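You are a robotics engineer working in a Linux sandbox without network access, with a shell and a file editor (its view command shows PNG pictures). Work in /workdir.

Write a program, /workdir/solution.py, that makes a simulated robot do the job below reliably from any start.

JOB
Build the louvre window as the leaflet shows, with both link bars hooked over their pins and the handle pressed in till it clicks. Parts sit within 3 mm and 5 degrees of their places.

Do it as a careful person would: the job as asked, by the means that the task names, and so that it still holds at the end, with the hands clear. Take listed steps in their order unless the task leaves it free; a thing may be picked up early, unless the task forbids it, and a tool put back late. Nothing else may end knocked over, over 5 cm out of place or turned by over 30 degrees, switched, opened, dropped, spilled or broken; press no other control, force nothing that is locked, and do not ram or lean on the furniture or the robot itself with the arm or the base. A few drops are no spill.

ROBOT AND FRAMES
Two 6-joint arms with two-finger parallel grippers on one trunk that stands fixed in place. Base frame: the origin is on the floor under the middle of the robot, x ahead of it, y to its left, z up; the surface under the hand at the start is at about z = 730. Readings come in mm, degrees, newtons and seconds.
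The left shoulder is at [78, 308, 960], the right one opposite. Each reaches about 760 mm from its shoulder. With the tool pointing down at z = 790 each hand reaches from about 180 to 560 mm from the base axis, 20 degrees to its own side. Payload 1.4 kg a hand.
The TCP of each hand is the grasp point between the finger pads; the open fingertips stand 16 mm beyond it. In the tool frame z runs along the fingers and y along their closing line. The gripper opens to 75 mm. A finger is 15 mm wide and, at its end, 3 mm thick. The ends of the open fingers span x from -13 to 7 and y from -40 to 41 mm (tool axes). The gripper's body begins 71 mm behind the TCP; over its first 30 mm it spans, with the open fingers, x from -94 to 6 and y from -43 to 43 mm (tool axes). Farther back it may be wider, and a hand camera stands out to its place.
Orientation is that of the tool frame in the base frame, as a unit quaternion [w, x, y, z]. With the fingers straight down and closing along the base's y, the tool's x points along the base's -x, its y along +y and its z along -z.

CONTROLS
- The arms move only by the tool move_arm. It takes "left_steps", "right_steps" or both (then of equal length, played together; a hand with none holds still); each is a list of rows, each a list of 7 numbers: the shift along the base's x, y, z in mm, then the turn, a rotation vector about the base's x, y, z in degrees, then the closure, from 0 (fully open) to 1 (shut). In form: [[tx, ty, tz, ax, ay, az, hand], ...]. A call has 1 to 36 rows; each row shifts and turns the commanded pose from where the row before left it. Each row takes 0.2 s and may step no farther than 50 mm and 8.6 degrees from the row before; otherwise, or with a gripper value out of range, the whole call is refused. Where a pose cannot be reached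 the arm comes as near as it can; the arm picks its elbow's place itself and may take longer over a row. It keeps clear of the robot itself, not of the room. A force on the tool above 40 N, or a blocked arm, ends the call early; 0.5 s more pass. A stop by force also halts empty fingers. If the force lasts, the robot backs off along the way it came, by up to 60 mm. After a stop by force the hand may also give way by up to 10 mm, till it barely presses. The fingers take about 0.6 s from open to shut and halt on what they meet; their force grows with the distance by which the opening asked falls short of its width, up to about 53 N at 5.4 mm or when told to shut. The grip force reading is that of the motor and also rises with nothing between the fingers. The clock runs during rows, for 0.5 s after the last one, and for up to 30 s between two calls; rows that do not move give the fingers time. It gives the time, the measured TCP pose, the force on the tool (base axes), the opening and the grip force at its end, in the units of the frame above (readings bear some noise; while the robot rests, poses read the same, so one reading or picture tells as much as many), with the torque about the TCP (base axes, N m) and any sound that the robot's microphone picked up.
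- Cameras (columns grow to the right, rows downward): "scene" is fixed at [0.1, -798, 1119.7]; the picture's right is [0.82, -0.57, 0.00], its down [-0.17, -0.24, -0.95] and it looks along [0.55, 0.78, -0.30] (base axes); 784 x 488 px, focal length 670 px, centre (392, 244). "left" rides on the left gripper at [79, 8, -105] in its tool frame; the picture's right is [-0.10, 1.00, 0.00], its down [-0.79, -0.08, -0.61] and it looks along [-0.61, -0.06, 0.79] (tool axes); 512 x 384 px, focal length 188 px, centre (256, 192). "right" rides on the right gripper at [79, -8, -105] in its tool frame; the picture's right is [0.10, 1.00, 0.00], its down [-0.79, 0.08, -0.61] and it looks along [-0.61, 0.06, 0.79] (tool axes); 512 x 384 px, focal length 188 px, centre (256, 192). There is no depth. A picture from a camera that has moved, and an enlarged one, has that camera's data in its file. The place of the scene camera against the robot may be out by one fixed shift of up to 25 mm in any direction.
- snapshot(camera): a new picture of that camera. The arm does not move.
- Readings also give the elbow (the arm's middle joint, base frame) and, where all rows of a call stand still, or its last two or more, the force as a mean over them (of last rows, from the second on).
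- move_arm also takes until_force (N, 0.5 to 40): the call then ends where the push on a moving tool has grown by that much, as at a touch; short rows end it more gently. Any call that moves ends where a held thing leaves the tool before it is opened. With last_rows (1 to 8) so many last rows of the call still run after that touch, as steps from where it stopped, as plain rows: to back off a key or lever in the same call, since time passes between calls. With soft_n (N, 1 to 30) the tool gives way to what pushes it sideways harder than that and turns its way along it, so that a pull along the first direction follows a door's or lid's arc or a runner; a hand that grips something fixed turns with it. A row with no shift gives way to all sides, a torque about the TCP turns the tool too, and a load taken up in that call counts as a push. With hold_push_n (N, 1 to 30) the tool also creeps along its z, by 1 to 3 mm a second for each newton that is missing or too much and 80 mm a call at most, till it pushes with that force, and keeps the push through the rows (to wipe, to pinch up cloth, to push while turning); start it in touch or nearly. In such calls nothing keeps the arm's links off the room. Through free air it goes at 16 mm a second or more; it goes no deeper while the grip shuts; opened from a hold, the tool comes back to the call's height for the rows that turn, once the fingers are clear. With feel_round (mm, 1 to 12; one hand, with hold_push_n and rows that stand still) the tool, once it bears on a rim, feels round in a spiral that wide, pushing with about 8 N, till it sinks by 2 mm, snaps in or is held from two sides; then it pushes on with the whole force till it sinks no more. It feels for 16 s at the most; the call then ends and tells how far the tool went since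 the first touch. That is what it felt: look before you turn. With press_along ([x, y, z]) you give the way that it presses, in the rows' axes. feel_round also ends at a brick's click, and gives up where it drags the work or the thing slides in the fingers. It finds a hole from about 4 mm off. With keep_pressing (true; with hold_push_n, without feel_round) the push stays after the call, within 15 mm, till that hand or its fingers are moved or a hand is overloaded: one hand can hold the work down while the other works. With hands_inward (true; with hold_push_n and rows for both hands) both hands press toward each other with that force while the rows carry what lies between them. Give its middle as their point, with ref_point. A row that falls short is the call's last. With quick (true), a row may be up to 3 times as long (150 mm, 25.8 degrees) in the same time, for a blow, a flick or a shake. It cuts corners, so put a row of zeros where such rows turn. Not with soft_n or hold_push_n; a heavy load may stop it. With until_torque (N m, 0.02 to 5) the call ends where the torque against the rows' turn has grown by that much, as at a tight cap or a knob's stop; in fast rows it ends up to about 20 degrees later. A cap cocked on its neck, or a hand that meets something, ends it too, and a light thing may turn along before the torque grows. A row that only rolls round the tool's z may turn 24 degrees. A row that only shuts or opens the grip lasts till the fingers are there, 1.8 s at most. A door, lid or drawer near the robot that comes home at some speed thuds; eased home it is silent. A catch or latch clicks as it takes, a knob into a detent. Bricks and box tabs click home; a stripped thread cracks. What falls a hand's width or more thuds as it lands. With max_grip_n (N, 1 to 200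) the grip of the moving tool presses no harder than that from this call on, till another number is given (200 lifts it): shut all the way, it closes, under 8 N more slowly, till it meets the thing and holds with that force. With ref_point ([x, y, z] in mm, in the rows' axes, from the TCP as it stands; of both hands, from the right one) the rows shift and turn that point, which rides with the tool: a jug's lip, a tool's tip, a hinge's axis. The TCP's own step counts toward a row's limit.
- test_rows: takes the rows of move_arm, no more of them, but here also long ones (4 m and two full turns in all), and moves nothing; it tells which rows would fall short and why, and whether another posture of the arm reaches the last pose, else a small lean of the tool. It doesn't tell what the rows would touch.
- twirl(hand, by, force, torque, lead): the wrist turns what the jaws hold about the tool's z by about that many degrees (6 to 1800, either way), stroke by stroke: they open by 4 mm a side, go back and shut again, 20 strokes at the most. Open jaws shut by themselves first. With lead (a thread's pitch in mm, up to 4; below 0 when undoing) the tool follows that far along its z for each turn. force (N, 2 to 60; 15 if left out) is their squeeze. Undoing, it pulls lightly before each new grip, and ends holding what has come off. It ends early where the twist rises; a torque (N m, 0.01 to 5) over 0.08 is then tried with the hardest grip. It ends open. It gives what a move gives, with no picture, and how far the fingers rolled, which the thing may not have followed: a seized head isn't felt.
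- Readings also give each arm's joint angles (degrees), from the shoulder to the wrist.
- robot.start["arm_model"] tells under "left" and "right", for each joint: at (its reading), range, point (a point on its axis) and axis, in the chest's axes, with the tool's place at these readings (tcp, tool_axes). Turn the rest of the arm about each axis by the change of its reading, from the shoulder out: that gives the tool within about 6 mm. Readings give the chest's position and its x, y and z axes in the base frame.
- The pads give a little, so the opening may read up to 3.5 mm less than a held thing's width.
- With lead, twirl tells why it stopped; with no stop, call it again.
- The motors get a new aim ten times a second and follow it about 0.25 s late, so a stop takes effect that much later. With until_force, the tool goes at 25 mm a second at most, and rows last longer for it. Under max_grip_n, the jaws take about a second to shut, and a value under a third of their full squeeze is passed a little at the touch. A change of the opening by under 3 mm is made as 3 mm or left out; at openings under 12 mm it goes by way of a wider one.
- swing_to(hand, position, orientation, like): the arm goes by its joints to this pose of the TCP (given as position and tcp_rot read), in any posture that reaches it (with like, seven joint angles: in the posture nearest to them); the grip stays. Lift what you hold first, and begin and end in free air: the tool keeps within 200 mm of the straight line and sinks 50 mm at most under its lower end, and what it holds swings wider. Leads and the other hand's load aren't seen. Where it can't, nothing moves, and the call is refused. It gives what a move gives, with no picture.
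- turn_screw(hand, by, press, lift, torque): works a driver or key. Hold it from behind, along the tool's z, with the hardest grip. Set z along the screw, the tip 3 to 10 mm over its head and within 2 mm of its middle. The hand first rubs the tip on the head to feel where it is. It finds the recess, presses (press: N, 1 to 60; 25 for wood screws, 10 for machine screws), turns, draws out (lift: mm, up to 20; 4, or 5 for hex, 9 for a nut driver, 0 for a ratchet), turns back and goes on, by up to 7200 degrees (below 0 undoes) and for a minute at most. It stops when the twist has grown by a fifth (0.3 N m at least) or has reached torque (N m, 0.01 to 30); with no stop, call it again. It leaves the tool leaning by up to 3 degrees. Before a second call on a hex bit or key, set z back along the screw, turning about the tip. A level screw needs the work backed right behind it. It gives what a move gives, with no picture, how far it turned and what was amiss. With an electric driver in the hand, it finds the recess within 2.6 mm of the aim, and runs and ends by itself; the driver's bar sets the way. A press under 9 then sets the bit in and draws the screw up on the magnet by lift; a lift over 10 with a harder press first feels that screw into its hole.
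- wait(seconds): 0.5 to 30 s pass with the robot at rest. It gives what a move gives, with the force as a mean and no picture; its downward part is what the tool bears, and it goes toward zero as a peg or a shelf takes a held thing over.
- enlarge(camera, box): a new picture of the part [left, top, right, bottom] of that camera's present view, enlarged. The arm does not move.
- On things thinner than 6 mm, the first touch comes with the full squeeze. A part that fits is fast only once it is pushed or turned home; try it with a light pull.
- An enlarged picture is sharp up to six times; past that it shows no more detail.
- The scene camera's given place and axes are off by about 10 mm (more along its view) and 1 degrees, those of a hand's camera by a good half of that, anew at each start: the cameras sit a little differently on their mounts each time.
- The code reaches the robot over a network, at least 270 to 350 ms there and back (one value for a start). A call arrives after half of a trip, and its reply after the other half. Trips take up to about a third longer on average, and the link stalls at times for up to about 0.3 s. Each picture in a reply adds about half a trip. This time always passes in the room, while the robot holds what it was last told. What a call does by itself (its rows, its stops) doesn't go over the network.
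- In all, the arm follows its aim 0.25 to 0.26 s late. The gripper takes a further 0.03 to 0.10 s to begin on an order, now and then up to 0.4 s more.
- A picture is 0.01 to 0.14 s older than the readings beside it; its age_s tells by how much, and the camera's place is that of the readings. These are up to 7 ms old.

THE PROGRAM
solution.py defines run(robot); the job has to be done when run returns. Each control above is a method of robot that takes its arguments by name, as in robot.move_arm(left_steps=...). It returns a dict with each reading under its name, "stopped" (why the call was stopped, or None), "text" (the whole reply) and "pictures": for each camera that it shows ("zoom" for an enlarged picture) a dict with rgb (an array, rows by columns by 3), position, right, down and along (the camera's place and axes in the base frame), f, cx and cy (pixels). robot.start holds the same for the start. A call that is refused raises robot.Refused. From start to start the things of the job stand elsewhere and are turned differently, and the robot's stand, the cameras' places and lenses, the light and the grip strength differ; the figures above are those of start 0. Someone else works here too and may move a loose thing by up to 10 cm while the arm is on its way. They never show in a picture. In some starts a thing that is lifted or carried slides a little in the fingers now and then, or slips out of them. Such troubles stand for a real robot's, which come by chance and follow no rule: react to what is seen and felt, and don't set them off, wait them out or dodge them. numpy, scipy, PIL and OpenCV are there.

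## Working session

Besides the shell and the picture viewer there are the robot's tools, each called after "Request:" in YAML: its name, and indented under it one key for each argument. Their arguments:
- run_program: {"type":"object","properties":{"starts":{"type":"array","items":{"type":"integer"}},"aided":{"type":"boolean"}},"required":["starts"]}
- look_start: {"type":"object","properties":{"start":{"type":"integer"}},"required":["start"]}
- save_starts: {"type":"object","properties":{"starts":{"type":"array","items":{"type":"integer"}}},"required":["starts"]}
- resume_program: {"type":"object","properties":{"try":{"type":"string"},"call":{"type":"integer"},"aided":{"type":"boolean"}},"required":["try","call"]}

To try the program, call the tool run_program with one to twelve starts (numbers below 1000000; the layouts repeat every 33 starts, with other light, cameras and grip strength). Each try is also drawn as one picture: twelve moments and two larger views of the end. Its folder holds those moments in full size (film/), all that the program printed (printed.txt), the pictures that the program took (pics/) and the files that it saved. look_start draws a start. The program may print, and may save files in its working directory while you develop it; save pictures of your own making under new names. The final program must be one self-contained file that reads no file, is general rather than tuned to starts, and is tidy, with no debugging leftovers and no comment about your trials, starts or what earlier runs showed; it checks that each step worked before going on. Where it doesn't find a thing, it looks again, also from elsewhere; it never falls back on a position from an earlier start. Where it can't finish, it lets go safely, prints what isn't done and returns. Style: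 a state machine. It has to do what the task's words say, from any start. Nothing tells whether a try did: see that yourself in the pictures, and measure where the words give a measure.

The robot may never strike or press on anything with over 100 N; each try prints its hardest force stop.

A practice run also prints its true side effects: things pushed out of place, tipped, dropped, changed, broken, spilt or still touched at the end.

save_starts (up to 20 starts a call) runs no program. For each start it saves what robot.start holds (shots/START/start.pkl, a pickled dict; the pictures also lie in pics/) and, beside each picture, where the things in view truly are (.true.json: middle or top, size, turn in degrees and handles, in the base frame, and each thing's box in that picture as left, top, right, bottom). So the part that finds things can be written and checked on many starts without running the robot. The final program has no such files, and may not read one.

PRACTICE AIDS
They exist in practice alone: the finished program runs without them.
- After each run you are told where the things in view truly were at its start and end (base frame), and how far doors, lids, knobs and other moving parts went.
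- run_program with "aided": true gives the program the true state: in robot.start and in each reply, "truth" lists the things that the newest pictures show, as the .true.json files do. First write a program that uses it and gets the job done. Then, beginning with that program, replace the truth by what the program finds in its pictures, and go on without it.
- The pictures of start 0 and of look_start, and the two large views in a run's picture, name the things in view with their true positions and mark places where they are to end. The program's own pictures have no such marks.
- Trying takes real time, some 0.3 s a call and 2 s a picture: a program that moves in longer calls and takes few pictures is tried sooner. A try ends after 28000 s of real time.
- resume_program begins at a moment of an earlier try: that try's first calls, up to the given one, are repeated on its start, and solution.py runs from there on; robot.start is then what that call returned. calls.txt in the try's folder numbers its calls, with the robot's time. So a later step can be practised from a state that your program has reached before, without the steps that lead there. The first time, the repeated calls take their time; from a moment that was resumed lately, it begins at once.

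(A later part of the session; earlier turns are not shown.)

```bash
cd /workdir && cat src/a_geometry.py src/b_models.py
```

```text
"""Builds the louvre window: six clips, three slats, two link bars and the handle, in the leaflet's order.

The hand cameras find the frame, and every sight of it also calibrates the arms. Each part is found by fitting
its model to the pictures, picked up, passed from hand to hand where reach or grip call for it, lined up by
eye and pressed home. Lengths are in mm, angles in degrees; a pose is a 4 x 4 matrix in the base frame.
"""
import collections
import copy
import functools
import itertools
import re

import cv2
import numpy as np
from scipy.sparse.csgraph import dijkstra
from scipy.spatial import ConvexHull
from scipy.spatial.distance import cdist
from scipy.spatial.transform import Rotation
from scipy.special import expit

TABLE = 730.0
UP = np.array([0.0, 0.0, 1.0])


class Setback(Exception):
    """A step did not work; the state machine decides how to go on."""


# ---------------------------------------------------------------- geometry

def norm(v):
    return np.linalg.norm(v, axis=-1)


def unit(v):
    v = np.asarray(v, float)
    return v / (norm(v)[..., None] + 1e-12)


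def pose(R=np.eye(3), p=(0, 0, 0)):
    T = np.zeros(np.broadcast_shapes(np.shape(R)[:-2], np.shape(p)[:-1]) + (4, 4))
    T[..., :3, :3], T[..., :3, 3], T[..., 3, 3] = R, p, 1
    return T


def shift(x, y, z):
    return pose(p=np.stack(np.broadcast_arrays(x, y, z), -1))


def turn(axis, degrees):
    """Turns about "x", "y" or "z", as poses."""
    k, a = "xyz".index(axis), np.radians(degrees)
    i, j = (k + 1) % 3, (k + 2) % 3
    T = np.zeros(np.shape(a) + (4, 4))
    T[..., k, k] = T[..., 3, 3] = 1
    T[..., i, i] = T[..., j, j] = np.cos(a)
    T[..., j, i], T[..., i, j] = np.sin(a), -np.sin(a)
    return T


def inv(T):
    R = np.swapaxes(T[..., :3, :3], -1, -2)
    return pose(R, -(R @ T[..., :3, 3:])[..., 0])


def put(T, points):
    """Points given in the axes of a pose (or of several), in the outer axes."""
    points = np.asarray(points, float)
    origin = T[..., :3, 3] if points.ndim == 1 else T[..., None, :3, 3]
    return points @ np.swapaxes(T[..., :3, :3], -1, -2) + origin


def nudge(T, step, about=None):
    """The pose shifted by step[:3] and turned by the rotation vector step[3:]."""
    step = np.asarray(step, float)
    about = T[..., :3, 3] if about is None else about
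    R = Rotation.from_rotvec(step[..., 3:].reshape(-1, 3), degrees=True).as_matrix().reshape(step.shape[:-1] + (3, 3))
    return pose(R @ T[..., :3, :3], about + (R @ (T[..., :3, 3] - about)[..., None])[..., 0] + step[..., :3])


def gap(A, B):
    """The step that nudges B onto A."""
    R = A[..., :3, :3] @ np.swapaxes(B[..., :3, :3], -1, -2)
    spin = Rotation.from_matrix(R.reshape(-1, 3, 3)).as_rotvec(degrees=True).reshape(R.shape[:-1])
    return np.concatenate([A[..., :3, 3] - B[..., :3, 3], spin], -1)


def heading(z, x, p=(0, 0, 0)):
    """Poses with this z axis whose x axis is as near to x as it can be."""
    z = unit(z)
    y = unit(np.cross(z, x))
    return pose(np.stack(np.broadcast_arrays(np.cross(y, z), y, z), -1), p)


def grid(*axes):
    """All combinations of the given values, as one array for each."""
    return [a.ravel().astype(float) for a in np.meshgrid(*axes, indexing="ij")]


def block(x, y, z):
    return np.stack(grid(x, y, z), -1)


def rod(axis, centre, rings, sides=24):
    """Corners of a round body along "x" or "z"; rings are (place on the axis, radius)."""
    a = np.arange(sides) * 2 * np.pi / sides
    corners = np.vstack([np.c_[centre[0] + r * np.cos(a), centre[1] + r * np.sin(a), np.full(sides, h)]
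                         for h, r in rings])
    return corners[:, [2, 0, 1]] if axis == "x" else corners


def beads(a, b, radius, spacing=None):
    """Balls (x, y, z, radius) in a row from a to b."""
    count = int(np.ceil(norm(np.subtract(b, a)) / (spacing or radius))) + 1
    return np.c_[np.linspace(a, b, count), np.full(count, radius)]


def carry(T, balls):
    centres = put(T, balls[..., :3])
    return np.concatenate([centres, np.broadcast_to(balls[..., 3:], centres.shape[:-1] + (1,))], -1)


def spiral(count):
    """Directions spread evenly over the sphere."""
    z, a = np.linspace(-1, 1, 2 * count + 1)[1::2], np.arange(count) * np.pi * (3 - np.sqrt(5))
    return np.c_[np.sqrt(1 - z ** 2) * np.cos(a), np.sqrt(1 - z ** 2) * np.sin(a), z]


DIRECTIONS = spiral(240)


class Shape:
    """A body made of convex solids, with points along its edges and along lines drawn on its faces.

    Boxes and balls stand for it where clearances are reckoned; its spots show its colour from any side.
    """

    def __init__(self, solids, spacing, lines=(), boxes=None, balls=None, colour=None, spots=None):
        self.solids, self.balls = [np.asarray(corners, float) for corners in solids], balls
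        self.colour, self.spots = colour, spots
        self.boxes = np.array([[np.min(c, 0), np.max(c, 0)] for c in boxes or self.solids])
        self.corners = block(*np.c_[self.boxes[:, 0].min(0), self.boxes[:, 1].max(0)])
        self.centre = self.corners.mean(0)
        self.radius = norm(np.vstack(self.solids) - self.centre).max()
        self.planes, rows = [], []
        for k, corners in enumerate(self.solids):
            hull = ConvexHull(corners)
            faces = hull.equations
            self.planes.append(faces[np.unique(faces.round(5), axis=0, return_index=True)[1]])
            for i, (triangle, neighbours) in enumerate(zip(hull.simplices, hull.neighbors)):
                for corner, j in enumerate(neighbours):
                    cosine = faces[i, :3] @ faces[j, :3]
                    if j > i and cosine < 0.99999:
                        a, b = corners[np.delete(triangle, corner)]
                        rows += self.along(a, b, spacing, faces[i, :3], faces[j, :3], cosine > 0.9, k)
        for line, normal in lines:
            for a, b in zip(line[:-1], line[1:]):
                rows += self.along(np.array(a, float), np.array(b, float), spacing / 2, normal, normal, False, -1)
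        rows = np.array(rows)
        points, one, two = rows[:, :3], rows[:, 6:9], rows[:, 9:12]
        buried = self.holds(points + 0.05 * unit(one + two))
        for a, b in ((one, two), (two, one)):
            beside = points + 0.2 * unit(b - a * np.sum(a * b, 1, keepdims=True))
            buried |= self.holds(beside - 0.004 * a) & ~self.holds(beside + 0.004 * a) & (rows[:, 13] >= 0)
        rows = rows[~buried]
        self.points, self.tangents, self.normals = rows[:, :3], rows[:, 3:6], rows[:, 6:12].reshape(-1, 2, 3)
        self.round, self.solid, self.length = rows[:, 12] > 0, rows[:, 13].astype(int), rows[:, 14]

    @staticmethod
    def along(a, b, spacing, one, two, is_round, solid):
        length = norm(b - a)
        n = max(1, round(length / spacing))
        return [[*(a + (b - a) * (i + 0.5) / n), *unit(b - a), *one, *two, is_round, solid, length / n]
                for i in range(n)]

    def holds(self, points):
        return np.any([(points @ E[:, :3].T + E[:, 3] < 0).all(1) for E in self.planes], 0)

    def hides(self, eye, points):
        """Which of the points the body hides from the eye."""
        hidden, rays = np.zeros(len(points), bool), points - eye
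        end = 1 - 0.3 / norm(rays)
        for E in self.planes:
            slope = rays @ E[:, :3].T
            t = -(E[:, :3] @ eye + E[:, 3] + 0.02) / np.where(np.abs(slope) < 1e-9, 1e-9, slope)
            hidden |= np.where(slope < 0, t, 0).max(1, initial=0) < np.minimum(np.where(slope < 0, 9, t).min(1), end)
        return hidden

    def seen(self, eye):
        """The edge points that the eye sees, and which of them lie on a rim."""
        facing = np.einsum("nj,nkj->nk", eye - self.points, self.normals) > 0
        rim = facing[:, 0] != facing[:, 1]
        index = np.flatnonzero(np.where(self.round, rim, facing.any(1)))
        index = index[~self.hides(eye, self.points[index])]
        return index, rim[index]

    def aspects(self):
        """For each direction: points spread over the edges seen from there, the way across each, and if it is outermost."""
        rows = []
        for direction in DIRECTIONS:
            eye = self.centre + direction * max(250, 2 * self.radius)
            index, _ = self.seen(eye)
            points, rays = self.points[index], unit(self.points[index] - eye)
            across = np.cross(self.tangents[index], rays)
            length = self.length[index] * norm(across)
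            across = unit(across) * np.where(np.sum(across * self.normals[index].sum(1), 1) < 0, -1, 1)[:, None]
            outer = ~self.hides(eye, points + 2 * across + 0.5 * self.radius * rays)
            way = np.cumsum(length * np.where(outer, 1, 0.4))
            rows.append(np.c_[points, across, outer][np.searchsorted(way, np.linspace(0, way[-1], 145)[1::2])])
        return np.array(rows, np.float32)


class Thing:
    """A shape at a pose. A part notes how well it was seen, its failed picks, and its place in the frame once seated."""

    def __init__(self, shape, T):
        self.shape, self.T, self.merit, self.failures, self.seat = shape, T, 0.0, 0, None

    @property
    def centre(self):
        return put(self.T, self.shape.centre)

    @property
    def balls(self):
        return carry(self.T, self.shape.balls)

    @property
    def corners(self):
        return put(self.T, self.shape.corners)

    def distance(self, points):
        """How far the points lie outside the thing's boxes."""
        local, least = np.moveaxis(put(inv(self.T), points), -1, 0).astype(np.float32, order="C"), np.inf
        for low, high in self.shape.boxes.astype(np.float32):
            x, y, z = (np.maximum(a - along, along - b) for a, along, b in zip(low, local, high))
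            outside = np.sqrt(np.maximum(x, 0) ** 2 + np.maximum(y, 0) ** 2 + np.maximum(z, 0) ** 2)
            least = np.minimum(least, outside + np.minimum(np.maximum(np.maximum(x, y), z), 0))
        return least

    def clearance(self, balls, most=30.0):
        """The least distance to each set of balls, up to a bound."""
        flat, corners = balls.reshape(-1, 4), self.corners
        near = np.flatnonzero(flat[:, 2] - flat[:, 3] < corners[:, 2].max() + most)
        for k in (1, 0):
            near = near[np.abs(flat[near, k] - corners[:, k].mean()) < np.ptp(corners[:, k]) / 2 + flat[near, 3] + most]
        room = np.full(balls.shape[:-2], most, float)
        np.minimum.at(room.reshape(-1), near // balls.shape[-2], self.distance(flat[near, :3]) - flat[near, 3])
        return room


# ---------------------------------------------------------------- the parts, each in its own axes

JAMB, SOCKET_X, SOCKET_PITCH, FRAME_TOP = 107.0, 119.0, 88.0, 45.0
BUSH, BUSH_TOP = (139.0, -44.0), 62.0
PIN_Z, NOTCH_TOP, BAR_X, HANDLE_Z, BOSS = 76.0, 17.0, 115.3, 45.7, (92.0, 0.0)


def loop(x, y, z):
    return [(x[0], y[0], z), (x[1], y[0], z), (x[1], y[1], z), (x[0], y[1], z), (x[0], y[0], z)], UP


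def frame_shape():
    """Origin on the table under its middle, +x toward the jamb with the bush."""
    high = (0, FRAME_TOP)
    solids = [block((s * 128, s * 150), (-153, 153), high) for s in (-1, 1)]
    solids += [block((-128, 128), (s * 135, s * 153), high) for s in (-1, 1)]
    solids += [block((s * 110, s * 128), (-135, 135), high) for s in (-1, 1)]
    solids += [rod("z", BUSH, [(FRAME_TOP, 9.5), (BUSH_TOP, 9.5)])]
    lines = [loop((x - 4, x + 4), (y - 8, y + 8), FRAME_TOP)
             for x in (-SOCKET_X, SOCKET_X) for y in (-SOCKET_PITCH, 0, SOCKET_PITCH)]
    lines += [([(s * 128, -135, FRAME_TOP), (s * 128, 135, FRAME_TOP)], UP) for s in (-1, 1)]
    hole = rod("z", BUSH, [(BUSH_TOP, 5)], 12)
    return Shape(solids, 8, lines + [(np.vstack([hole, hole[:1]]), UP)])


def frame_marks():
    """Pairs of spots at the height of the frame's top, the first lighter than the second, with their weights."""
    rows = [(x, y + side, x, y, 4) for x in (-SOCKET_X, SOCKET_X) for y in (-SOCKET_PITCH, 0, SOCKET_PITCH)
            for side in (-22, 22)]
    for s, t in itertools.product((-1, 1), np.linspace(-1, 1, 8)):
        rows += [(s * 143, t * 140, s * 157, t * 140, 1), (s * 117, t * 115, s * 103, t * 115, 1),
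                 (t * 140, s * 146, t * 140, s * 160, 1), (t * 95, s * 142, t * 95, s * 128, 1)]
    rows = np.array(rows, float)
    return np.c_[np.vstack([rows[:, :2], rows[:, 2:4]]), np.full(2 * len(rows), FRAME_TOP)], rows[:, 4]


def clip_shape():
    """Origin at the foot, z up the channel, +x toward the tongue and the pin."""
    solids = [block((-16.5, 2.5), (s * 3, s * 6), (3.5, 84)) for s in (-1, 1)]
    solids += [np.vstack([block((-16.5, 2.5), (s * 3, s * 6), [84]), block((-16.5, 2.5), (s * 5.5, s * 6), [90])])
               for s in (-1, 1)]
    solids += [block((-0.5, 2.5), (-3, 3), (3.5, 90)), block((-16.5, 2.5), (-6, 6), (0, 3.5)),
               block((2.5, 16), (-8, 8), (40, 50)),
               np.vstack([block((8, 16), (-8, 8), (18, 40)), block((10, 14), (-6, 6), [14])]),
               *(rod("x", (0, PIN_Z), [(a, r), (b, r)], 16) for a, b, r in ((2.5, 5, 5), (5, 11.5, 3), (11.5, 14, 5)))]
    boxes = [block((-16.5, 2.5), (-6, 6), (0, 90)), block((2.5, 16), (-8, 8), (14, 50)),
             block((2.5, 14), (-5, 5), (71, 81))]
    balls = [beads((x, 0, 5), (x, 0, 85), 6.3) for x in (-11, -3)] + [beads((9, 0, 20), (9, 0, 43), 8.5), (9, 0, 76, 6)]
    spots = np.vstack([block((-12, -2), [0], np.linspace(5, 85, 8)), block([12], [0], (22, 33, 45))])
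    return Shape(solids, 3, boxes=boxes, balls=np.vstack(balls), colour="dark", spots=spots)


def slat_shape():
    """Origin in the middle of the lower edge, x along it."""
    x, z = grid(np.linspace(-101, 101, 25), np.linspace(4, 96, 12))
    return Shape([block((-105.5, 105.5), (-2.5, 2.5), (0, 100))], 6, balls=np.c_[x, 0 * x, z, 0 * x + 4],
                 colour="green", spots=block(np.linspace(-100, 100, 9), [0], (30, 65, 99)))


def bar_shape():
    """Origin in the middle of the notched edge, x along it."""
    stops = np.array([-111.2, -SOCKET_PITCH, 0, SOCKET_PITCH, 111.2])
    teeth = [np.vstack([block((a + 3.2, b - 3.2), (-2, 2), (4.5, NOTCH_TOP)), block((a + 6, b - 6), (-1, 1), [0])])
             for a, b in zip(stops[:-1], stops[1:])]
    balls = np.vstack([beads((-105, 0, z), (105, 0, z), 3.5, 7) for z in (3.5, 12, 20.5)])
    return Shape([block((-108, 108), (-2, 2), (NOTCH_TOP, 24)), *teeth], 4, boxes=[block((-108, 108), (-2, 2), (0, 24))],
                 balls=balls, colour="gleaming", spots=block(np.linspace(-105, 105, 22), [0], [24]))


def handle_shape():
    """Origin at the end of the shank, z toward the grip."""
    solids = [rod("z", (0, 0), rings) for rings in ([(0, 4), (35, 4)], [(35, 4.5), (41, 8), (70, 8.8), (79, 6)])]
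    balls = np.vstack([beads((0, 0, 4), (0, 0, 36), 4.2), beads((0, 0, 44), (0, 0, 71), 9)])
    return Shape(solids, 3, balls=balls, colour="dark", spots=block((-3, 3), (-3, 3), (43, 53, 63, 74)))


def tray_shape():
    """Origin on the table, x toward the boss that holds the handle."""
    spots = list(itertools.product((-90, -30, 30), (-32, 32)))
    pockets = [block((x - 11.5, x + 11.5), (y - 14, y + 14), (6, 18)) for x, y in spots]
    return Shape([block((-108, 115), (-50, 50), (0, 6)), *pockets, rod("z", BOSS, [(6, 12), (22, 12)])], 5,
                 [loop((x - 6.5, x + 6.5), (y - 9.5, y + 9.5), 18) for x, y in spots],
                 colour="orange", spots=block(np.linspace(-100, 107, 8), (-43, 0, 43), [6]))


def leaflet_shape():
    """A board that leans back; origin in the middle of its foot, x away from the reader."""
    x, y = grid(np.linspace(8, 124, 5), np.linspace(-196, 196, 8))
    steps = [block((z / 2, 195), (-210, 210), (z, z + 14)) for z in range(0, 255, 14)]
    return Shape([np.vstack([block((0, 2), (-210, 210), [0]), block((132, 134), (-210, 210), [265])])], 10,
                 boxes=steps, colour="pale", spots=np.c_[x, y, 2 * x])


CLIP, SLAT, BAR, HANDLE, TRAY = clip_shape(), slat_shape(), bar_shape(), handle_shape(), tray_shape()
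FRAME, LEAFLET = frame_shape(), leaflet_shape()
RACKS = {BAR: Shape([block((x - 10, x + 10), (-20, 20), (0, 14)) for x in (-45, 45)], 20),
         SLAT: Shape([block((x - 14, x + 14), (-28, 28), (0, 40)) for x in (-65, 65)], 20)}
FRAME_MARKS, FRAME_WEIGHTS = frame_marks()
```

```bash
cd /workdir && cat src/c_arm.py src/e_motion.py
```

```text
# ---------------------------------------------------------------- the arms

UPPER_ARM, FOREARM, WRIST, ELBOW_BEND = 264.0, 252.24, 73.9, 13.76
WRIST_TO_TCP = np.array([44.0, 0.0, 166.3])
JOINT_LOW = np.array([-148, -88, 2, -88, 2, -118.0])
JOINT_HIGH = np.array([173, 118, 175, 88, 178, 118.0])
STIFFNESS = np.array([80, 80, 80, 10, 10, 10.0])
FULL_OPENING, SHUT = 75.0, 1.5
PLATFORM_CORNER = np.array([169.0, 425.0, 861.0])
FINGER_Z = (-50, -42, -32, -26, -13, -6, 16)
FINGER_BACK = (-100, -80, -55, -48, -33, -27, -7)
FINGER_THICKNESS = (24, 20, 15, 12, 8.5, 7, 3)
LINK_BALLS = (beads((0, 0, 60), (0, 0, UPPER_ARM), 42),
              beads((0, 0, 0), (0, 0, FOREARM - 40), 46),
              np.vstack([beads((0, 0, 0), (0, 0, WRIST), 38), beads((-25, 0, WRIST), (-70, 0, WRIST), 37)]))
PALM_BALLS = np.vstack([beads((-44, 0, -100), (-44, 0, -170), 32), beads((0, 0, -125), (70, 0, -125), 8)]
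                       + [beads((-84, y, -68), (-10, y, -68), 20) for y in (-24, 0, 24)] + [(88, y, -122, 19) for y in (-8, 8)])


def finger_balls():
    """Balls that fill the finger on the tool's +y side, with its pad at y = 0."""
    rows, z = [], 14.3
    while z > FINGER_Z[0]:
        r = np.interp(z, FINGER_Z, FINGER_THICKNESS) / 2
        rows.append(beads((6.5 - r, r, z), (np.interp(z, FINGER_Z, FINGER_BACK) + 1.3 * r, r, z), r + 0.3, 2 * r))
        z -= 1.9 * r
    rib = beads((3, 0, -8), (3, 0, -64), 4.5, 8)
    rib[:, 1] = np.interp(rib[:, 2], FINGER_Z, FINGER_THICKNESS) - 3
    return np.vstack([*rows, rib, beads((-4, 12, -58), (-88, 12, -58), 13, 21)])


def fingertips(opening):
    """The ends of both fingers, in the tool's axes."""
    tip = np.vstack([block((-4.5, 5.5), (0, 2.5), [15.1]), block((-17, 6.5), (0, 4.8), [0])]) + [0, opening / 2, 0]
    shape = Shape([tip, tip * [1, -1, 1]], 1)
    shape.length = shape.length * (shape.points[:, 2] > 1)
    return shape


FINGER_BALLS = finger_balls()


def hand_balls(opening):
    """The gripper and its camera as balls in the tool's axes, for one opening or several."""
    finger = FINGER_BALLS + np.multiply.outer(opening, [[0, 0.5, 0, 0]])
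    palm = np.broadcast_to(PALM_BALLS, np.shape(opening) + PALM_BALLS.shape)
    return np.concatenate([finger, finger * [1, -1, 1, 1], palm], -2)


def camera_pose(picture):
    axes = np.array([picture["right"], picture["down"], picture["along"]]).T
    return pose(Rotation.from_matrix(axes).as_matrix(), picture["position"])


class Arm:
    """One arm: its kinematics, the errors of its readings, and what it holds.

    Plans are made in true joint angles; the motors' readings differ from those by an offset and a sag.
    The errors are: six joint offsets, the sag of two wrist joints, five for the base and six for the camera.
    """

    def __init__(self, side, start):
        self.side, self.sign = side, 1 if side == "right" else -1
        self.drawn_base = shift(60, -300 * self.sign, start["chest position"][2])
        self.errors = np.zeros(19)
        self.held, self.closure = None, 0.0
        self.read(start)
        self.aim = self.motors.copy()
        self.lens = start["pictures"][side]
        self.drawn_mount = inv(self.fk(self.motors, self.drawn_base)) @ camera_pose(self.lens)

    def base(self, errors=None):
        return nudge(self.drawn_base, (self.errors if errors is None else errors)[..., 8:13] @ np.eye(5, 6))

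    def links(self, q, base=None):
        """Poses of the upper arm, forearm, wrist and tool."""
        q = np.moveaxis(q, -1, 0)
        base = self.base() if base is None else base
        upper = base @ turn("z", self.sign * q[0]) @ shift(20, 0, 0) @ turn("y", q[1])
        fore = upper @ shift(0, 0, UPPER_ARM) @ turn("y", q[2] - ELBOW_BEND)
        wrist = fore @ shift(0, 0, FOREARM) @ turn("y", q[3] + ELBOW_BEND)
        roll = turn("x", self.sign * (q[4] - 90)) @ turn("z", self.sign * q[5])
        return upper, fore, wrist, wrist @ shift(0, 0, WRIST) @ roll @ shift(*WRIST_TO_TCP)

    def fk(self, q, base=None):
        return self.links(q, base)[3]

    def ik(self, T, margin=2.0):
        """Joint angles for tool poses; NaN where the arm can't get there with this many degrees to spare."""
        T = inv(self.base()) @ T
        wrist = put(T, -WRIST_TO_TCP)
        azimuth = np.degrees(np.arctan2(wrist[..., 1], wrist[..., 0]))
        M = turn("z", -azimuth) @ T
        pitch = np.arctan2(M[..., 0, 2], M[..., 2, 2]) % (2 * np.pi)
        out = norm(wrist[..., :2]) - 20 - WRIST * np.sin(pitch)
        up = wrist[..., 2] - WRIST * np.cos(pitch)
        cosine = (out ** 2 + up ** 2 - UPPER_ARM ** 2 - FOREARM ** 2) / (2 * UPPER_ARM * FOREARM)
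        bend = np.arccos(np.clip(cosine, -1, 1))
        lift = np.arctan2(out, up) - np.arctan2(FOREARM * np.sin(bend), UPPER_ARM + FOREARM * np.cos(bend))
        q = np.degrees(np.stack([self.sign * np.radians(azimuth), lift, bend, pitch - lift - bend,
                                 self.sign * np.arcsin(np.clip(-M[..., 1, 2], -1, 1)),
                                 self.sign * np.arctan2(M[..., 1, 0], M[..., 1, 1])], -1))
        q += [0, 0, ELBOW_BEND, -ELBOW_BEND, 90, 0]
        return np.where((self.room(q) > margin)[..., None], q, np.nan)

    def room(self, q):
        """Degrees left to the nearest joint limit, or to a nearly straight elbow."""
        motors = q - self.errors[:6]
        limits = np.minimum(motors - JOINT_LOW, JOINT_HIGH - motors).min(-1)
        return np.minimum(limits, (motors[..., 2] - ELBOW_BEND - 14) / 2)

    def gravity(self, q):
        """Rough torques (N m) of the arm's weight on its joints."""
        a, b, c = (np.radians(q[..., 1:k].sum(-1) - bend) for k, bend in ((2, 0), (3, ELBOW_BEND), (4, 0)))
        side = np.radians(q[..., 4] - 90)
        wrist = np.sin(c) * (0.96 + 0.48 * np.cos(side))
        elbow = wrist + 5.1 * np.sin(b)
        return np.stack([0 * a, elbow + 8.2 * np.sin(a), elbow, wrist, -0.48 * np.sin(side) * np.cos(c), 0 * a], -1)

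    def deflection(self, q, errors=None):
        """True joint angles less the motors' readings."""
        errors = self.errors if errors is None else errors
        return errors[..., :6] + errors[..., 6:8] @ np.eye(6)[3:5] * self.gravity(q)

    def friction(self, q):
        """Degrees by which each joint trails its command."""
        return [0.12, 0.25, 0.2, 0.28, 0.33, 0.2] + np.abs(self.gravity(q)) * [0, 0.06, 0.035, 0, 0, 0]

    def yielding(self, q, force, point):
        """Degrees by which the commands have to lead the joints for a force (N) at a point that rides with the tool."""
        tool = self.fk(q)[..., None, :, :]
        moved = self.fk(q[..., None, :] + 0.01 * np.eye(6)) @ inv(tool) @ pose(p=point)[..., None, :, :]
        levers = np.degrees(moved[..., :3, 3] - point[..., None, :]) / 10
        return np.degrees(levers @ force / STIFFNESS)

    def mount(self, errors=None):
        return self.drawn_mount @ nudge(np.eye(4), (self.errors if errors is None else errors)[..., 13:])

    def camera(self, motors, errors=None):
        return self.fk(motors + self.deflection(motors, errors), self.base(errors)) @ self.mount(errors)

    @property
    def q(self):
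        return self.motors + self.deflection(self.motors)

    @property
    def tool(self):
        return self.fk(self.q)

    def read(self, reply):
        """Takes over the readings; the finer pose reading sharpens the joint angles."""
        q = np.delete(reply[self.side + "_joint angles"], 2)
        axes = Rotation.from_quat(np.roll(reply[self.side + "_tcp_rot"], -1)).as_matrix()
        T, trust = self.fk(q, self.drawn_base), np.array([1, 1, 1, 1.6, 1.6, 1.6]) / 0.1
        J = gap(self.fk(q + 0.01 * np.eye(6), self.drawn_base), T).T * trust[:, None] / 0.01
        miss = gap(pose(axes, reply[self.side + "_position"]), T) * trust
        self.motors = q + np.linalg.solve(J.T @ J + np.eye(6) / 0.04 ** 2, J.T @ miss)
        self.opening = reply[self.side + "_width"]
        self.force = np.array(reply.get(self.side + "_mean force", reply[self.side + "_contact_force"]))
        if self.held:
            self.held.T = self.tool @ self.grip

    def balls(self, q, opening):
        """Upper arm, forearm, wrist and hand as balls, in this order."""
        return np.concatenate([carry(T, balls) for T, balls in
                               zip(self.links(q), [*LINK_BALLS, hand_balls(opening)])], -2)

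    def own_room(self, q, balls):
        """The least distance from the wrist, the hand and its load to the arm's own base, upper arm and forearm.

        The robot also keeps the hand off its platform, going by the motors' readings.
        """
        upper, fore = (T[..., None, :3, 3] for T in self.links(q)[:2])
        palm = put(self.fk(q - self.deflection(q), self.drawn_base), PALM_BALLS[:, :3])
        room = ((np.abs(palm) - PLATFORM_CORNER).max(-1) - PALM_BALLS[:, 3]).min(-1)
        balls = balls[..., len(LINK_BALLS[0]) + len(LINK_BALLS[1]):, :]
        for a, b in ((self.base()[:3, 3] - 100 * UP, upper), (upper, fore)):
            share = np.clip(np.sum((balls[..., :3] - a) * unit(b - a), -1) / norm(b - a), 0, 1)
            room = np.minimum(room, (norm(balls[..., :3] - a - share[..., None] * (b - a)) - balls[..., 3]).min(-1) - 51)
        return room


# ---------------------------------------------------------------- calibration

class Calibration:
    """Finds the arms' errors from all sightings of the fingers and of landmarks that lie flat on the table."""

    DOUBT = np.r_[1, 0.4, 0.6, 2.5, 2, 2.8, 0.4, 0.6, 9, 2.5, 2.5, 0.45, 0.45, 3.5, 3.5, 6, 0.35, 0.35, 0.35]
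    USUAL = np.array([20.0, 25, 100, 50, 90, 0])
    SCATTER = np.array([0.7, 0.7, 0.7, 0.12, 0.12, 0.12])
    FLAT = np.eye(6)[[0, 1, 5]]

    def __init__(self, arms):
        self.arms, self.landmarks = arms, []
        self.sightings = {arm: [] for arm in arms}

    def add(self, outline, on_hand=False):
        """Notes where a camera stood, in the axes of the thing that it saw."""
        view, thing = outline.view, outline.thing
        if not on_hand and thing not in self.landmarks:
            self.landmarks.append(thing)
        A, b = outline.equations()
        lever = about_origin(view.eye) @ np.kron(np.eye(2), thing.T[:3, :3])
        H, g = lever.T @ A @ lever, -lever.T @ b
        soften = np.linalg.inv(np.eye(6) + H * (self.SCATTER * (0.4 if on_hand else 1)) ** 2)
        H = soften @ H + np.diag([1e-3] * 3 + [1e-2] * 3)
        seen = nudge(inv(thing.T) @ view.T, np.linalg.solve(H, soften @ g))
        landmark = -1 if on_hand else self.landmarks.index(thing)
        self.sightings[view.arm].append((view.motors, seen, np.linalg.cholesky((H + H.T) / 2).T, landmark))

    def misses(self, x):
        """Weighted misses for each row of x: both arms' errors, then a nudge for each landmark.

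        Besides the sightings it counts that the fingertips usually lie within some mm of where they are read.
        """
        marks = nudge(np.array([thing.T for thing in self.landmarks]), x[:, 38:].reshape(len(x), -1, 3) @ self.FLAT)
        out = []
        for k, arm in enumerate(self.arms):
            errors = x[:, None, 19 * k:19 * k + 19]
            usual = arm.fk(self.USUAL + arm.deflection(self.USUAL, errors), arm.base(errors))
            out.append(gap(usual, arm.fk(self.USUAL, arm.drawn_base)) * [0.3, 0.17, 0.3, 0, 0, 0])
            if self.sightings[arm]:
                motors, seen, weights, landmark = map(np.array, zip(*self.sightings[arm]))
                cameras = np.where(landmark[:, None, None] < 0, arm.mount(errors),
                                   inv(marks)[:, landmark] @ arm.camera(motors, errors))
                out.append(np.einsum("nij,xnj->xni", weights, gap(cameras, seen)))
        return np.concatenate(out, 1)

    def solve(self):
        prior = np.diag(1 / np.r_[self.DOUBT, self.DOUBT, [200, 200, 50] * len(self.landmarks)] ** 2)
        for _ in range(3):
            x = np.concatenate([arm.errors for arm in self.arms] + [np.zeros(3 * len(self.landmarks))])
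            misses = self.misses(x + 0.001 * np.eye(len(x) + 1, len(x), -1))
            trust = (1 + np.sum(misses[0] ** 2, 1, keepdims=True) / 25) ** -0.5
            J, r = ((misses[1:] - misses[0]) * trust).reshape(len(x), -1).T / 0.001, (misses[0] * trust).ravel()
            x -= np.linalg.solve(J.T @ J + prior, J.T @ r + prior @ x)
            for k, arm in enumerate(self.arms):
                arm.errors = x[19 * k:19 * k + 19]
            for thing, step in zip(self.landmarks, x[38:].reshape(-1, 3)):
                thing.T = nudge(thing.T, step @ self.FLAT)
        self.cov, self.chi = np.linalg.inv(J.T @ J + prior), np.sum(misses[0] ** 2, 1)  #DEV


# ---------------------------------------------------------------- moving and looking

ROW_MM, ROW_DEGREES = 38.0, 7.0
CEILING = 1300.0
LEAST_STEP = np.array([0.08, 0.1, 0.1, 0.15, 0.2, 0.2])
REST = np.array([-20.0, 5, 108, 67, 90, 0])
JOINT_COST = np.array([1.3, 1.3, 1.1, 1.0, 1.0, 0.9])
PLATFORM = Shape([block((-1, 1), (-1, 1), (TABLE / PLATFORM_CORNER[2], 1)) * PLATFORM_CORNER - TABLE * UP,
                  block((-150, 30), (-60, 60), (0, 600))], 400)


def between(balls, others):
    """The least distance from each set of balls to the other balls."""
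    flat = balls.reshape(-1, 4)
    low, high = (others[:, :3] - others[:, 3:]).min(0), (others[:, :3] + others[:, 3:]).max(0)
    near = np.maximum(low - flat[:, :3], flat[:, :3] - high).max(1) < flat[:, 3] + 60
    room = np.full(len(flat), 60.0)
    if near.any():
        room[near] = (cdist(flat[near, :3], others[:, :3]) - others[:, 3]).min(1) - flat[near, 3]
    return room.reshape(balls.shape[:-1]).min(-1)


def fill(path, step):
    """The joint path with points put in, so that no joint moves by more than step between two."""
    legs = [np.linspace(a, b, int(np.abs(b - a).max() / step) + 2)[1:] for a, b in zip(path[:-1], path[1:])]
    return np.vstack([path[0], *legs])


class Body:
    """The robot as a whole: takes pictures, and moves the arms clear of the things that it knows of."""

    def __init__(self, robot):
        self.robot = robot
        self.left, self.right = self.arms = [Arm(side, robot.start) for side in ("left", "right")]
        self.things = []
        self.random = np.random.default_rng(0)
        self.clicks = 0

    def other(self, arm):
        return self.right if arm is self.left else self.left

    # -- room

    def balls(self, arm, q=None, opening=None, load=True):
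        """The arm as balls, with the part that it holds."""
        q = arm.q if q is None else q
        balls = arm.balls(q, arm.opening if opening is None else opening)
        if load and arm.held:
            balls = np.concatenate([balls, carry(arm.fk(q) @ arm.grip, arm.held.shape.balls)], -2)
        return balls

    def apart(self, balls, skip=(), most=30.0):
        """The least distance from each set of balls to the things on the table, up to a bound."""
        return np.min([thing.clearance(balls, most) for thing in self.things if thing not in skip], 0)

    def clearance(self, balls, skip=(), most=30.0):
        """The same, with the table and the cloths that hang above it."""
        room = np.minimum(balls[..., 2] - balls[..., 3] - TABLE, CEILING - balls[..., 2] - balls[..., 3]).min(-1)
        return np.minimum(room, self.apart(balls, skip, most))

    def room(self, arm, q, others, opening=None):
        """Clearance of the arm at these joint angles; the other arm counts as 12 mm thicker than it is."""
        balls = self.balls(arm, q, opening)
        return np.min([self.clearance(balls), between(balls, others) - 12, arm.own_room(q, balls)], 0)

    def route(self, arm, goal, others, opening=None, margin=14.0):
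        """A short, free joint path to the goal, or None: a road map whose edges are checked when needed."""
        ends = np.array([arm.q, goal])
        ends_room = self.room(arm, ends, others, opening)
        if ends_room[1] < -2:
            dbg.log("goal blocked", arm.side, ends_room, self.clearance(self.balls(arm, goal, opening)))  #DEV
            return None

        def is_free(a, b):
            q = fill([a, b], 2.0)
            tools = arm.fk(np.vstack([q, ends]))[:, :3, 3]
            needed = np.minimum((ends_room - 2 + 0.25 * cdist(tools[:-2], tools[-2:])).min(1), margin)
            return all((self.room(arm, q[k::3], others, opening) >= needed[k::3]).all() for k in range(min(3, len(q))))

        if is_free(*ends):
            return ends
        tools = arm.fk(ends)
        lifts = [shift(0, 0, h) @ tools for h in (40, 90, 150)] + [tools @ shift(0, 0, -h) for h in (50, 110)]
        mix = self.random.uniform(-0.1, 1.1, (500, 6))
        strays = ends[0] + mix * (ends[1] - ends[0]) + self.random.normal(0, 14, (500, 6))
        nodes = np.vstack([REST, arm.ik(np.vstack(lifts)), strays])
        nodes = nodes[arm.room(nodes) > 2][:260]
        nodes = np.vstack([ends, nodes[self.room(arm, nodes, others, opening) > margin][:90]])
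        cost, checked = cdist(nodes * JOINT_COST, nodes * JOINT_COST) + 10, set()
        for _ in range(250):
            lengths, before = dijkstra(cost, indices=0, return_predecessors=True)
            if np.isinf(lengths[1]):
                break
            chain = [1]
            while chain[0]:
                chain.insert(0, before[chain[0]])
            for edge in zip(chain[:-1], chain[1:]):
                if edge not in checked and not is_free(*nodes[list(edge)]):
                    cost[edge] = cost[edge[::-1]] = np.inf
                    break
                checked.add(edge)
            else:
                return nodes[chain]
        dbg.log("no route", arm.side, ends_room, len(nodes), ends)  #DEV
        return None

    # -- moving

    @staticmethod
    def pace(arm, path, speed):
        """The joint path cut into rows of at most speed mm, eased in and out."""
        q = fill(path, 1.0)
        tools = arm.fk(q)
        steps = gap(tools[1:], tools[:-1])
        spin = np.maximum(norm(steps[:, 3:]), np.abs(np.diff(q, axis=0)).max(1))
        way = np.r_[0, np.cumsum(np.maximum(norm(steps[:, :3]) / speed, spin / min(ROW_DEGREES, speed / 2)) + 1e-9)]
        count = int(np.ceil(way[-1] + 0.9))
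        strides = np.r_[0.55, np.ones(count - 2), 0.55] if count > 2 else np.ones(count)
        marks = np.cumsum(strides) / strides.sum() * way[-1]
        return np.stack([np.interp(marks, way, column) for column in q.T], -1)

    def call(self, method, **arguments):
        reply = getattr(self.robot, method)(**arguments)
        if "left_position" in reply:
            for arm in self.arms:
                arm.read(reply)
        dbg.called(method, reply)  #DEV
        self.clicks += bool(re.search("snap|click", str(reply.get("heard"))))
        return reply

    def send(self, aims, rest=0):
        """Plays the arms' motor aims, a row for each; tells whether all rows were run."""
        rows, passed = {}, {}
        for arm, series in aims.items():
            tools, rows[arm], passed[arm] = arm.fk(np.vstack([arm.aim, series]), arm.drawn_base), [], [arm.aim]
            for step, aim in zip(gap(tools[1:], tools[:-1]), series):
                parts = int(max(norm(step[:3]) / 49.5, norm(step[3:]) / 8.5)) + 1
                rows[arm] += [[*map(float, step / parts), arm.closure]] * parts
                passed[arm] += list(np.linspace(passed[arm][-1], aim, parts + 1)[1:])
            arm.aim = series[-1]
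        count = max(map(len, rows.values())) + rest
        for arm in rows:
            rows[arm] += [[0.0] * 6 + [arm.closure]] * (count - len(rows[arm]))
        for k in range(0, count, 36):
            reply = self.call("move_arm", **{arm.side + "_steps": rows[arm][k:k + 36] for arm in rows})
            short = re.search(r"out of reach.*?row (\d+)", reply["text"])
            if reply["stopped"] or short:
                dbg.log("CUT", reply["stopped"], [l for l in reply["text"].splitlines() if "out of reach" in l])  #DEV
                for arm in rows:
                    last = [arm.motors] if reply["stopped"] else passed[arm][:k + int(short[1]) + 1][-2:]
                    arm.aim = np.clip(arm.motors, np.min(last, 0), np.max(last, 0))
                return False
        return True

    def follow(self, plans, rest=0, trust=0.35):
        """Moves the arms through rows of true joint angles; each aim leads its joint by that joint's friction.

        In free air, a joint that slid to its end tells where its aim really is; trust is the share taken over.
        """
        aims, ends = {}, {}
        for arm, rows in plans.items():
            motors, aim, slid, aims[arm] = arm.motors, arm.aim, np.zeros(6), []
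            for q in rows:
                step = q - arm.deflection(q) - motors
                onward = step * slid > 0
                moves = onward | (np.abs(step) > LEAST_STEP)
                slid = np.where(moves, slid * onward + step, slid)
                motors = motors + step * moves
                aim = np.where(moves, motors + arm.friction(q) * np.sign(step), aim)
                aims[arm].append(aim)
            ends[arm] = motors, np.abs(slid) > 0.25
        done = self.send({arm: np.array(series) for arm, series in aims.items()}, rest)
        dbg.moved(self, plans, done)  #DEV
        if any(arm.held and arm.opening < SHUT for arm in self.arms):
            raise Setback("the part has slipped out")
        if not done:
            raise Setback("an arm was stopped on its way")
        for arm, (motors, telling) in ends.items():
            arm.aim = arm.aim + trust * np.clip(arm.motors - motors, -1.5, 1.5) * telling

    def ways(self, goals):
        """Rows that take the arms to their goals, in an order in which they can go one after the other; or None."""
        for order in itertools.permutations(goals):
            plans, at = {}, {}
            for arm in order:
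                other, opening = self.other(arm), arm.opening if arm.held else FULL_OPENING * (1 - arm.closure)
                path = self.route(arm, goals[arm], self.balls(other, at.get(other)), opening)
                if path is None:
                    break
                plans[arm], at[arm] = self.pace(arm, path, ROW_MM), goals[arm]
            else:
                return plans
        return None

    def travel(self, goals):
        """Takes one or both arms to joint goals through free air; where they bar each other, by way of their rests."""
        aside = {arm: REST for arm in self.arms}
        for _ in range(4):
            plans = self.ways(goals) or self.ways(aside)
            if plans is None:
                break
            for some in [plans] if self.keep_apart(plans) else [{arm: plans[arm]} for arm in plans]:
                self.follow(some)
            if all(np.abs(arm.q - q).max() < 4 for arm, q in goals.items()):
                return
        raise Setback("there is no free way for the arms")

    def keep_apart(self, plans):
        if len(plans) < 2:
            return True
        count = max(map(len, plans.values()))
        one, two = (self.balls(arm, rows[np.minimum(np.arange(count), len(rows) - 1)]) for arm, rows in plans.items())
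        return min(between(a, b) for a, b in zip(one, two)) > 30

    def line(self, arm, *poses):
        """Joint angles along straight lines through tool poses."""
        lines = []
        for start, goal in zip(poses, poses[1:]):
            step = gap(goal, start)
            count = int(max(norm(step[:3]) / 6, norm(step[3:]) / 3)) + 2
            lines.append(arm.ik(nudge(start, np.linspace(0, 1, count)[:, None] * step), margin=-1.5))
        if np.isnan(np.vstack(lines)).any():
            raise Setback(f"the {arm.side} hand can't go straight to where it should")
        return np.vstack(lines)

    def glide(self, arm, *goals, speed=15.0, trust=0.35):
        """Moves the tool along straight lines through the poses."""
        self.follow({arm: self.pace(arm, self.line(arm, arm.tool, *goals), speed)}, trust=trust)

    def settle(self, arm, goal, way, within, points=np.zeros((1, 3))):
        """Comes to a pose in free air along a way, with all joints sliding to the last.

        It tries again while points that ride with the tool miss their places.
        """
        q, before = self.line(arm, goal, shift(*(-8 * way)) @ goal)[[0, -1]]
        run_up = np.copysign(np.maximum(np.abs(before - q), 0.5), before - q + 0.05)
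        for _ in range(4):
            rows = self.pace(arm, self.line(arm, arm.tool, arm.fk(q + run_up)), 15)
            self.follow({arm: np.vstack([rows, q + np.outer([0.65, 0.35, 0.12, 0], run_up)])}, trust=0.65)
            miss = put(arm.tool, points) - put(goal, points)
            if norm(miss - 0.65 * np.outer(miss @ way, way)).max() < within:
                return

    def bear_down(self, arm, goal, force, point):
        """Moves to a pose while pushing down with a force at a point, and eases off again."""
        q = self.pace(arm, self.line(arm, arm.tool, goal), 10)
        leads = arm.yielding(q, -force * UP, put(arm.fk(q) @ inv(arm.tool), point))
        rising = np.linspace(arm.q, q[0] + leads[0], 3 + int(force / 5))[1:]
        self.follow({arm: np.vstack([rising, q + leads])}, rest=1, trust=0)
        self.send({arm: np.linspace(arm.aim, arm.motors, 3 + int(force / 10))[1:]})

    def set_fingers(self, arm, opening):
        arm.closure = float(np.clip(1 - opening / FULL_OPENING, 0, 1))
        self.send({arm: arm.aim[None]})

    # -- looking

    def look(self, arm, points=None, margin=12.0):
        """A picture from a hand's camera: its whole view, or the part that holds the points, with a margin (mm)."""
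        if points is None:
            picture = self.call("snapshot", camera=arm.side)["pictures"][arm.side]
        else:
            whole = arm.lens
            size, local = np.array(whole["rgb"].shape[1::-1]), put(inv(arm.camera(arm.motors)), points)
            depth = np.maximum(local[:, 2:], 30)
            pixels, rim = local[:, :2] / depth * whole["f"] + [whole["cx"], whole["cy"]], margin * whole["f"] / depth
            low, high = np.clip([(pixels - rim).min(0), (pixels + rim).max(0)], 0, size)
            span = size * np.clip(((high - low) / size).max(), 1 / 6, 1)
            corner = np.clip((low + high - span) / 2, 0, size - span)
            box = [int(edge) for edge in np.r_[corner, corner + span].round()]
            picture = self.call("enlarge", camera=arm.side, box=box)["pictures"]["zoom"]
        view = View(picture, arm, np.vstack([self.balls(each, load=False) for each in self.arms]))
        dbg.seen(view)  #DEV
        return view

    def vantage(self, arm, points, distances, cost, others, skip=()):
        """Joint angles from which the arm's camera has a free sight of the points, or None.

        cost(directions, q) rates the directions from the points to the camera; a degree of travel counts 1.
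        """
        count, target = 16000, points.mean(0)
        rise = np.arcsin(self.random.uniform(0.45, 1, count))
        azimuth, roll = self.random.uniform(-np.pi, np.pi, (2, count))
        directions = np.c_[np.cos(rise) * np.cos(azimuth), np.cos(rise) * np.sin(azimuth), np.sin(rise)]
        eyes = target + directions * self.random.uniform(*distances, (count, 1))
        rays = np.c_[self.random.uniform(-0.55, 0.55, count), self.random.uniform(-0.55, -0.25, count), np.ones(count)]
        cameras = heading(-directions, np.c_[np.cos(roll), np.sin(roll), 0 * roll], eyes) @ inv(heading(rays, [1, 0, 0]))
        q = arm.ik(cameras @ inv(arm.mount()), margin=5)
        directions, eyes, cameras, q = (each[np.isfinite(q[:, 0])] for each in (directions, eyes, cameras, q))
        local = put(inv(cameras), points)
        u, v = np.abs(local[..., 0] / local[..., 2]), local[..., 1] / local[..., 2]
        lost = np.maximum(np.maximum(u - 1.25, -0.95 - v), v + 0.1 - 0.3 * np.maximum(u - 0.35, 0))
        costs = norm((q - arm.q) * JOINT_COST) + cost(directions, q) + 1500 * np.clip(lost, 0, 0.3).mean(1)
        for batch in np.array_split(np.argsort(costs)[:600], 15):
            for k in batch[self.room(arm, q[batch], others) > 20] if len(batch) else ():
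                sight = beads(target + 45 * directions[k], eyes[k], 4, 8)
                if self.clearance(sight, skip) > 0 and between(sight, others) > 15:
                    return q[k]
        return None
```

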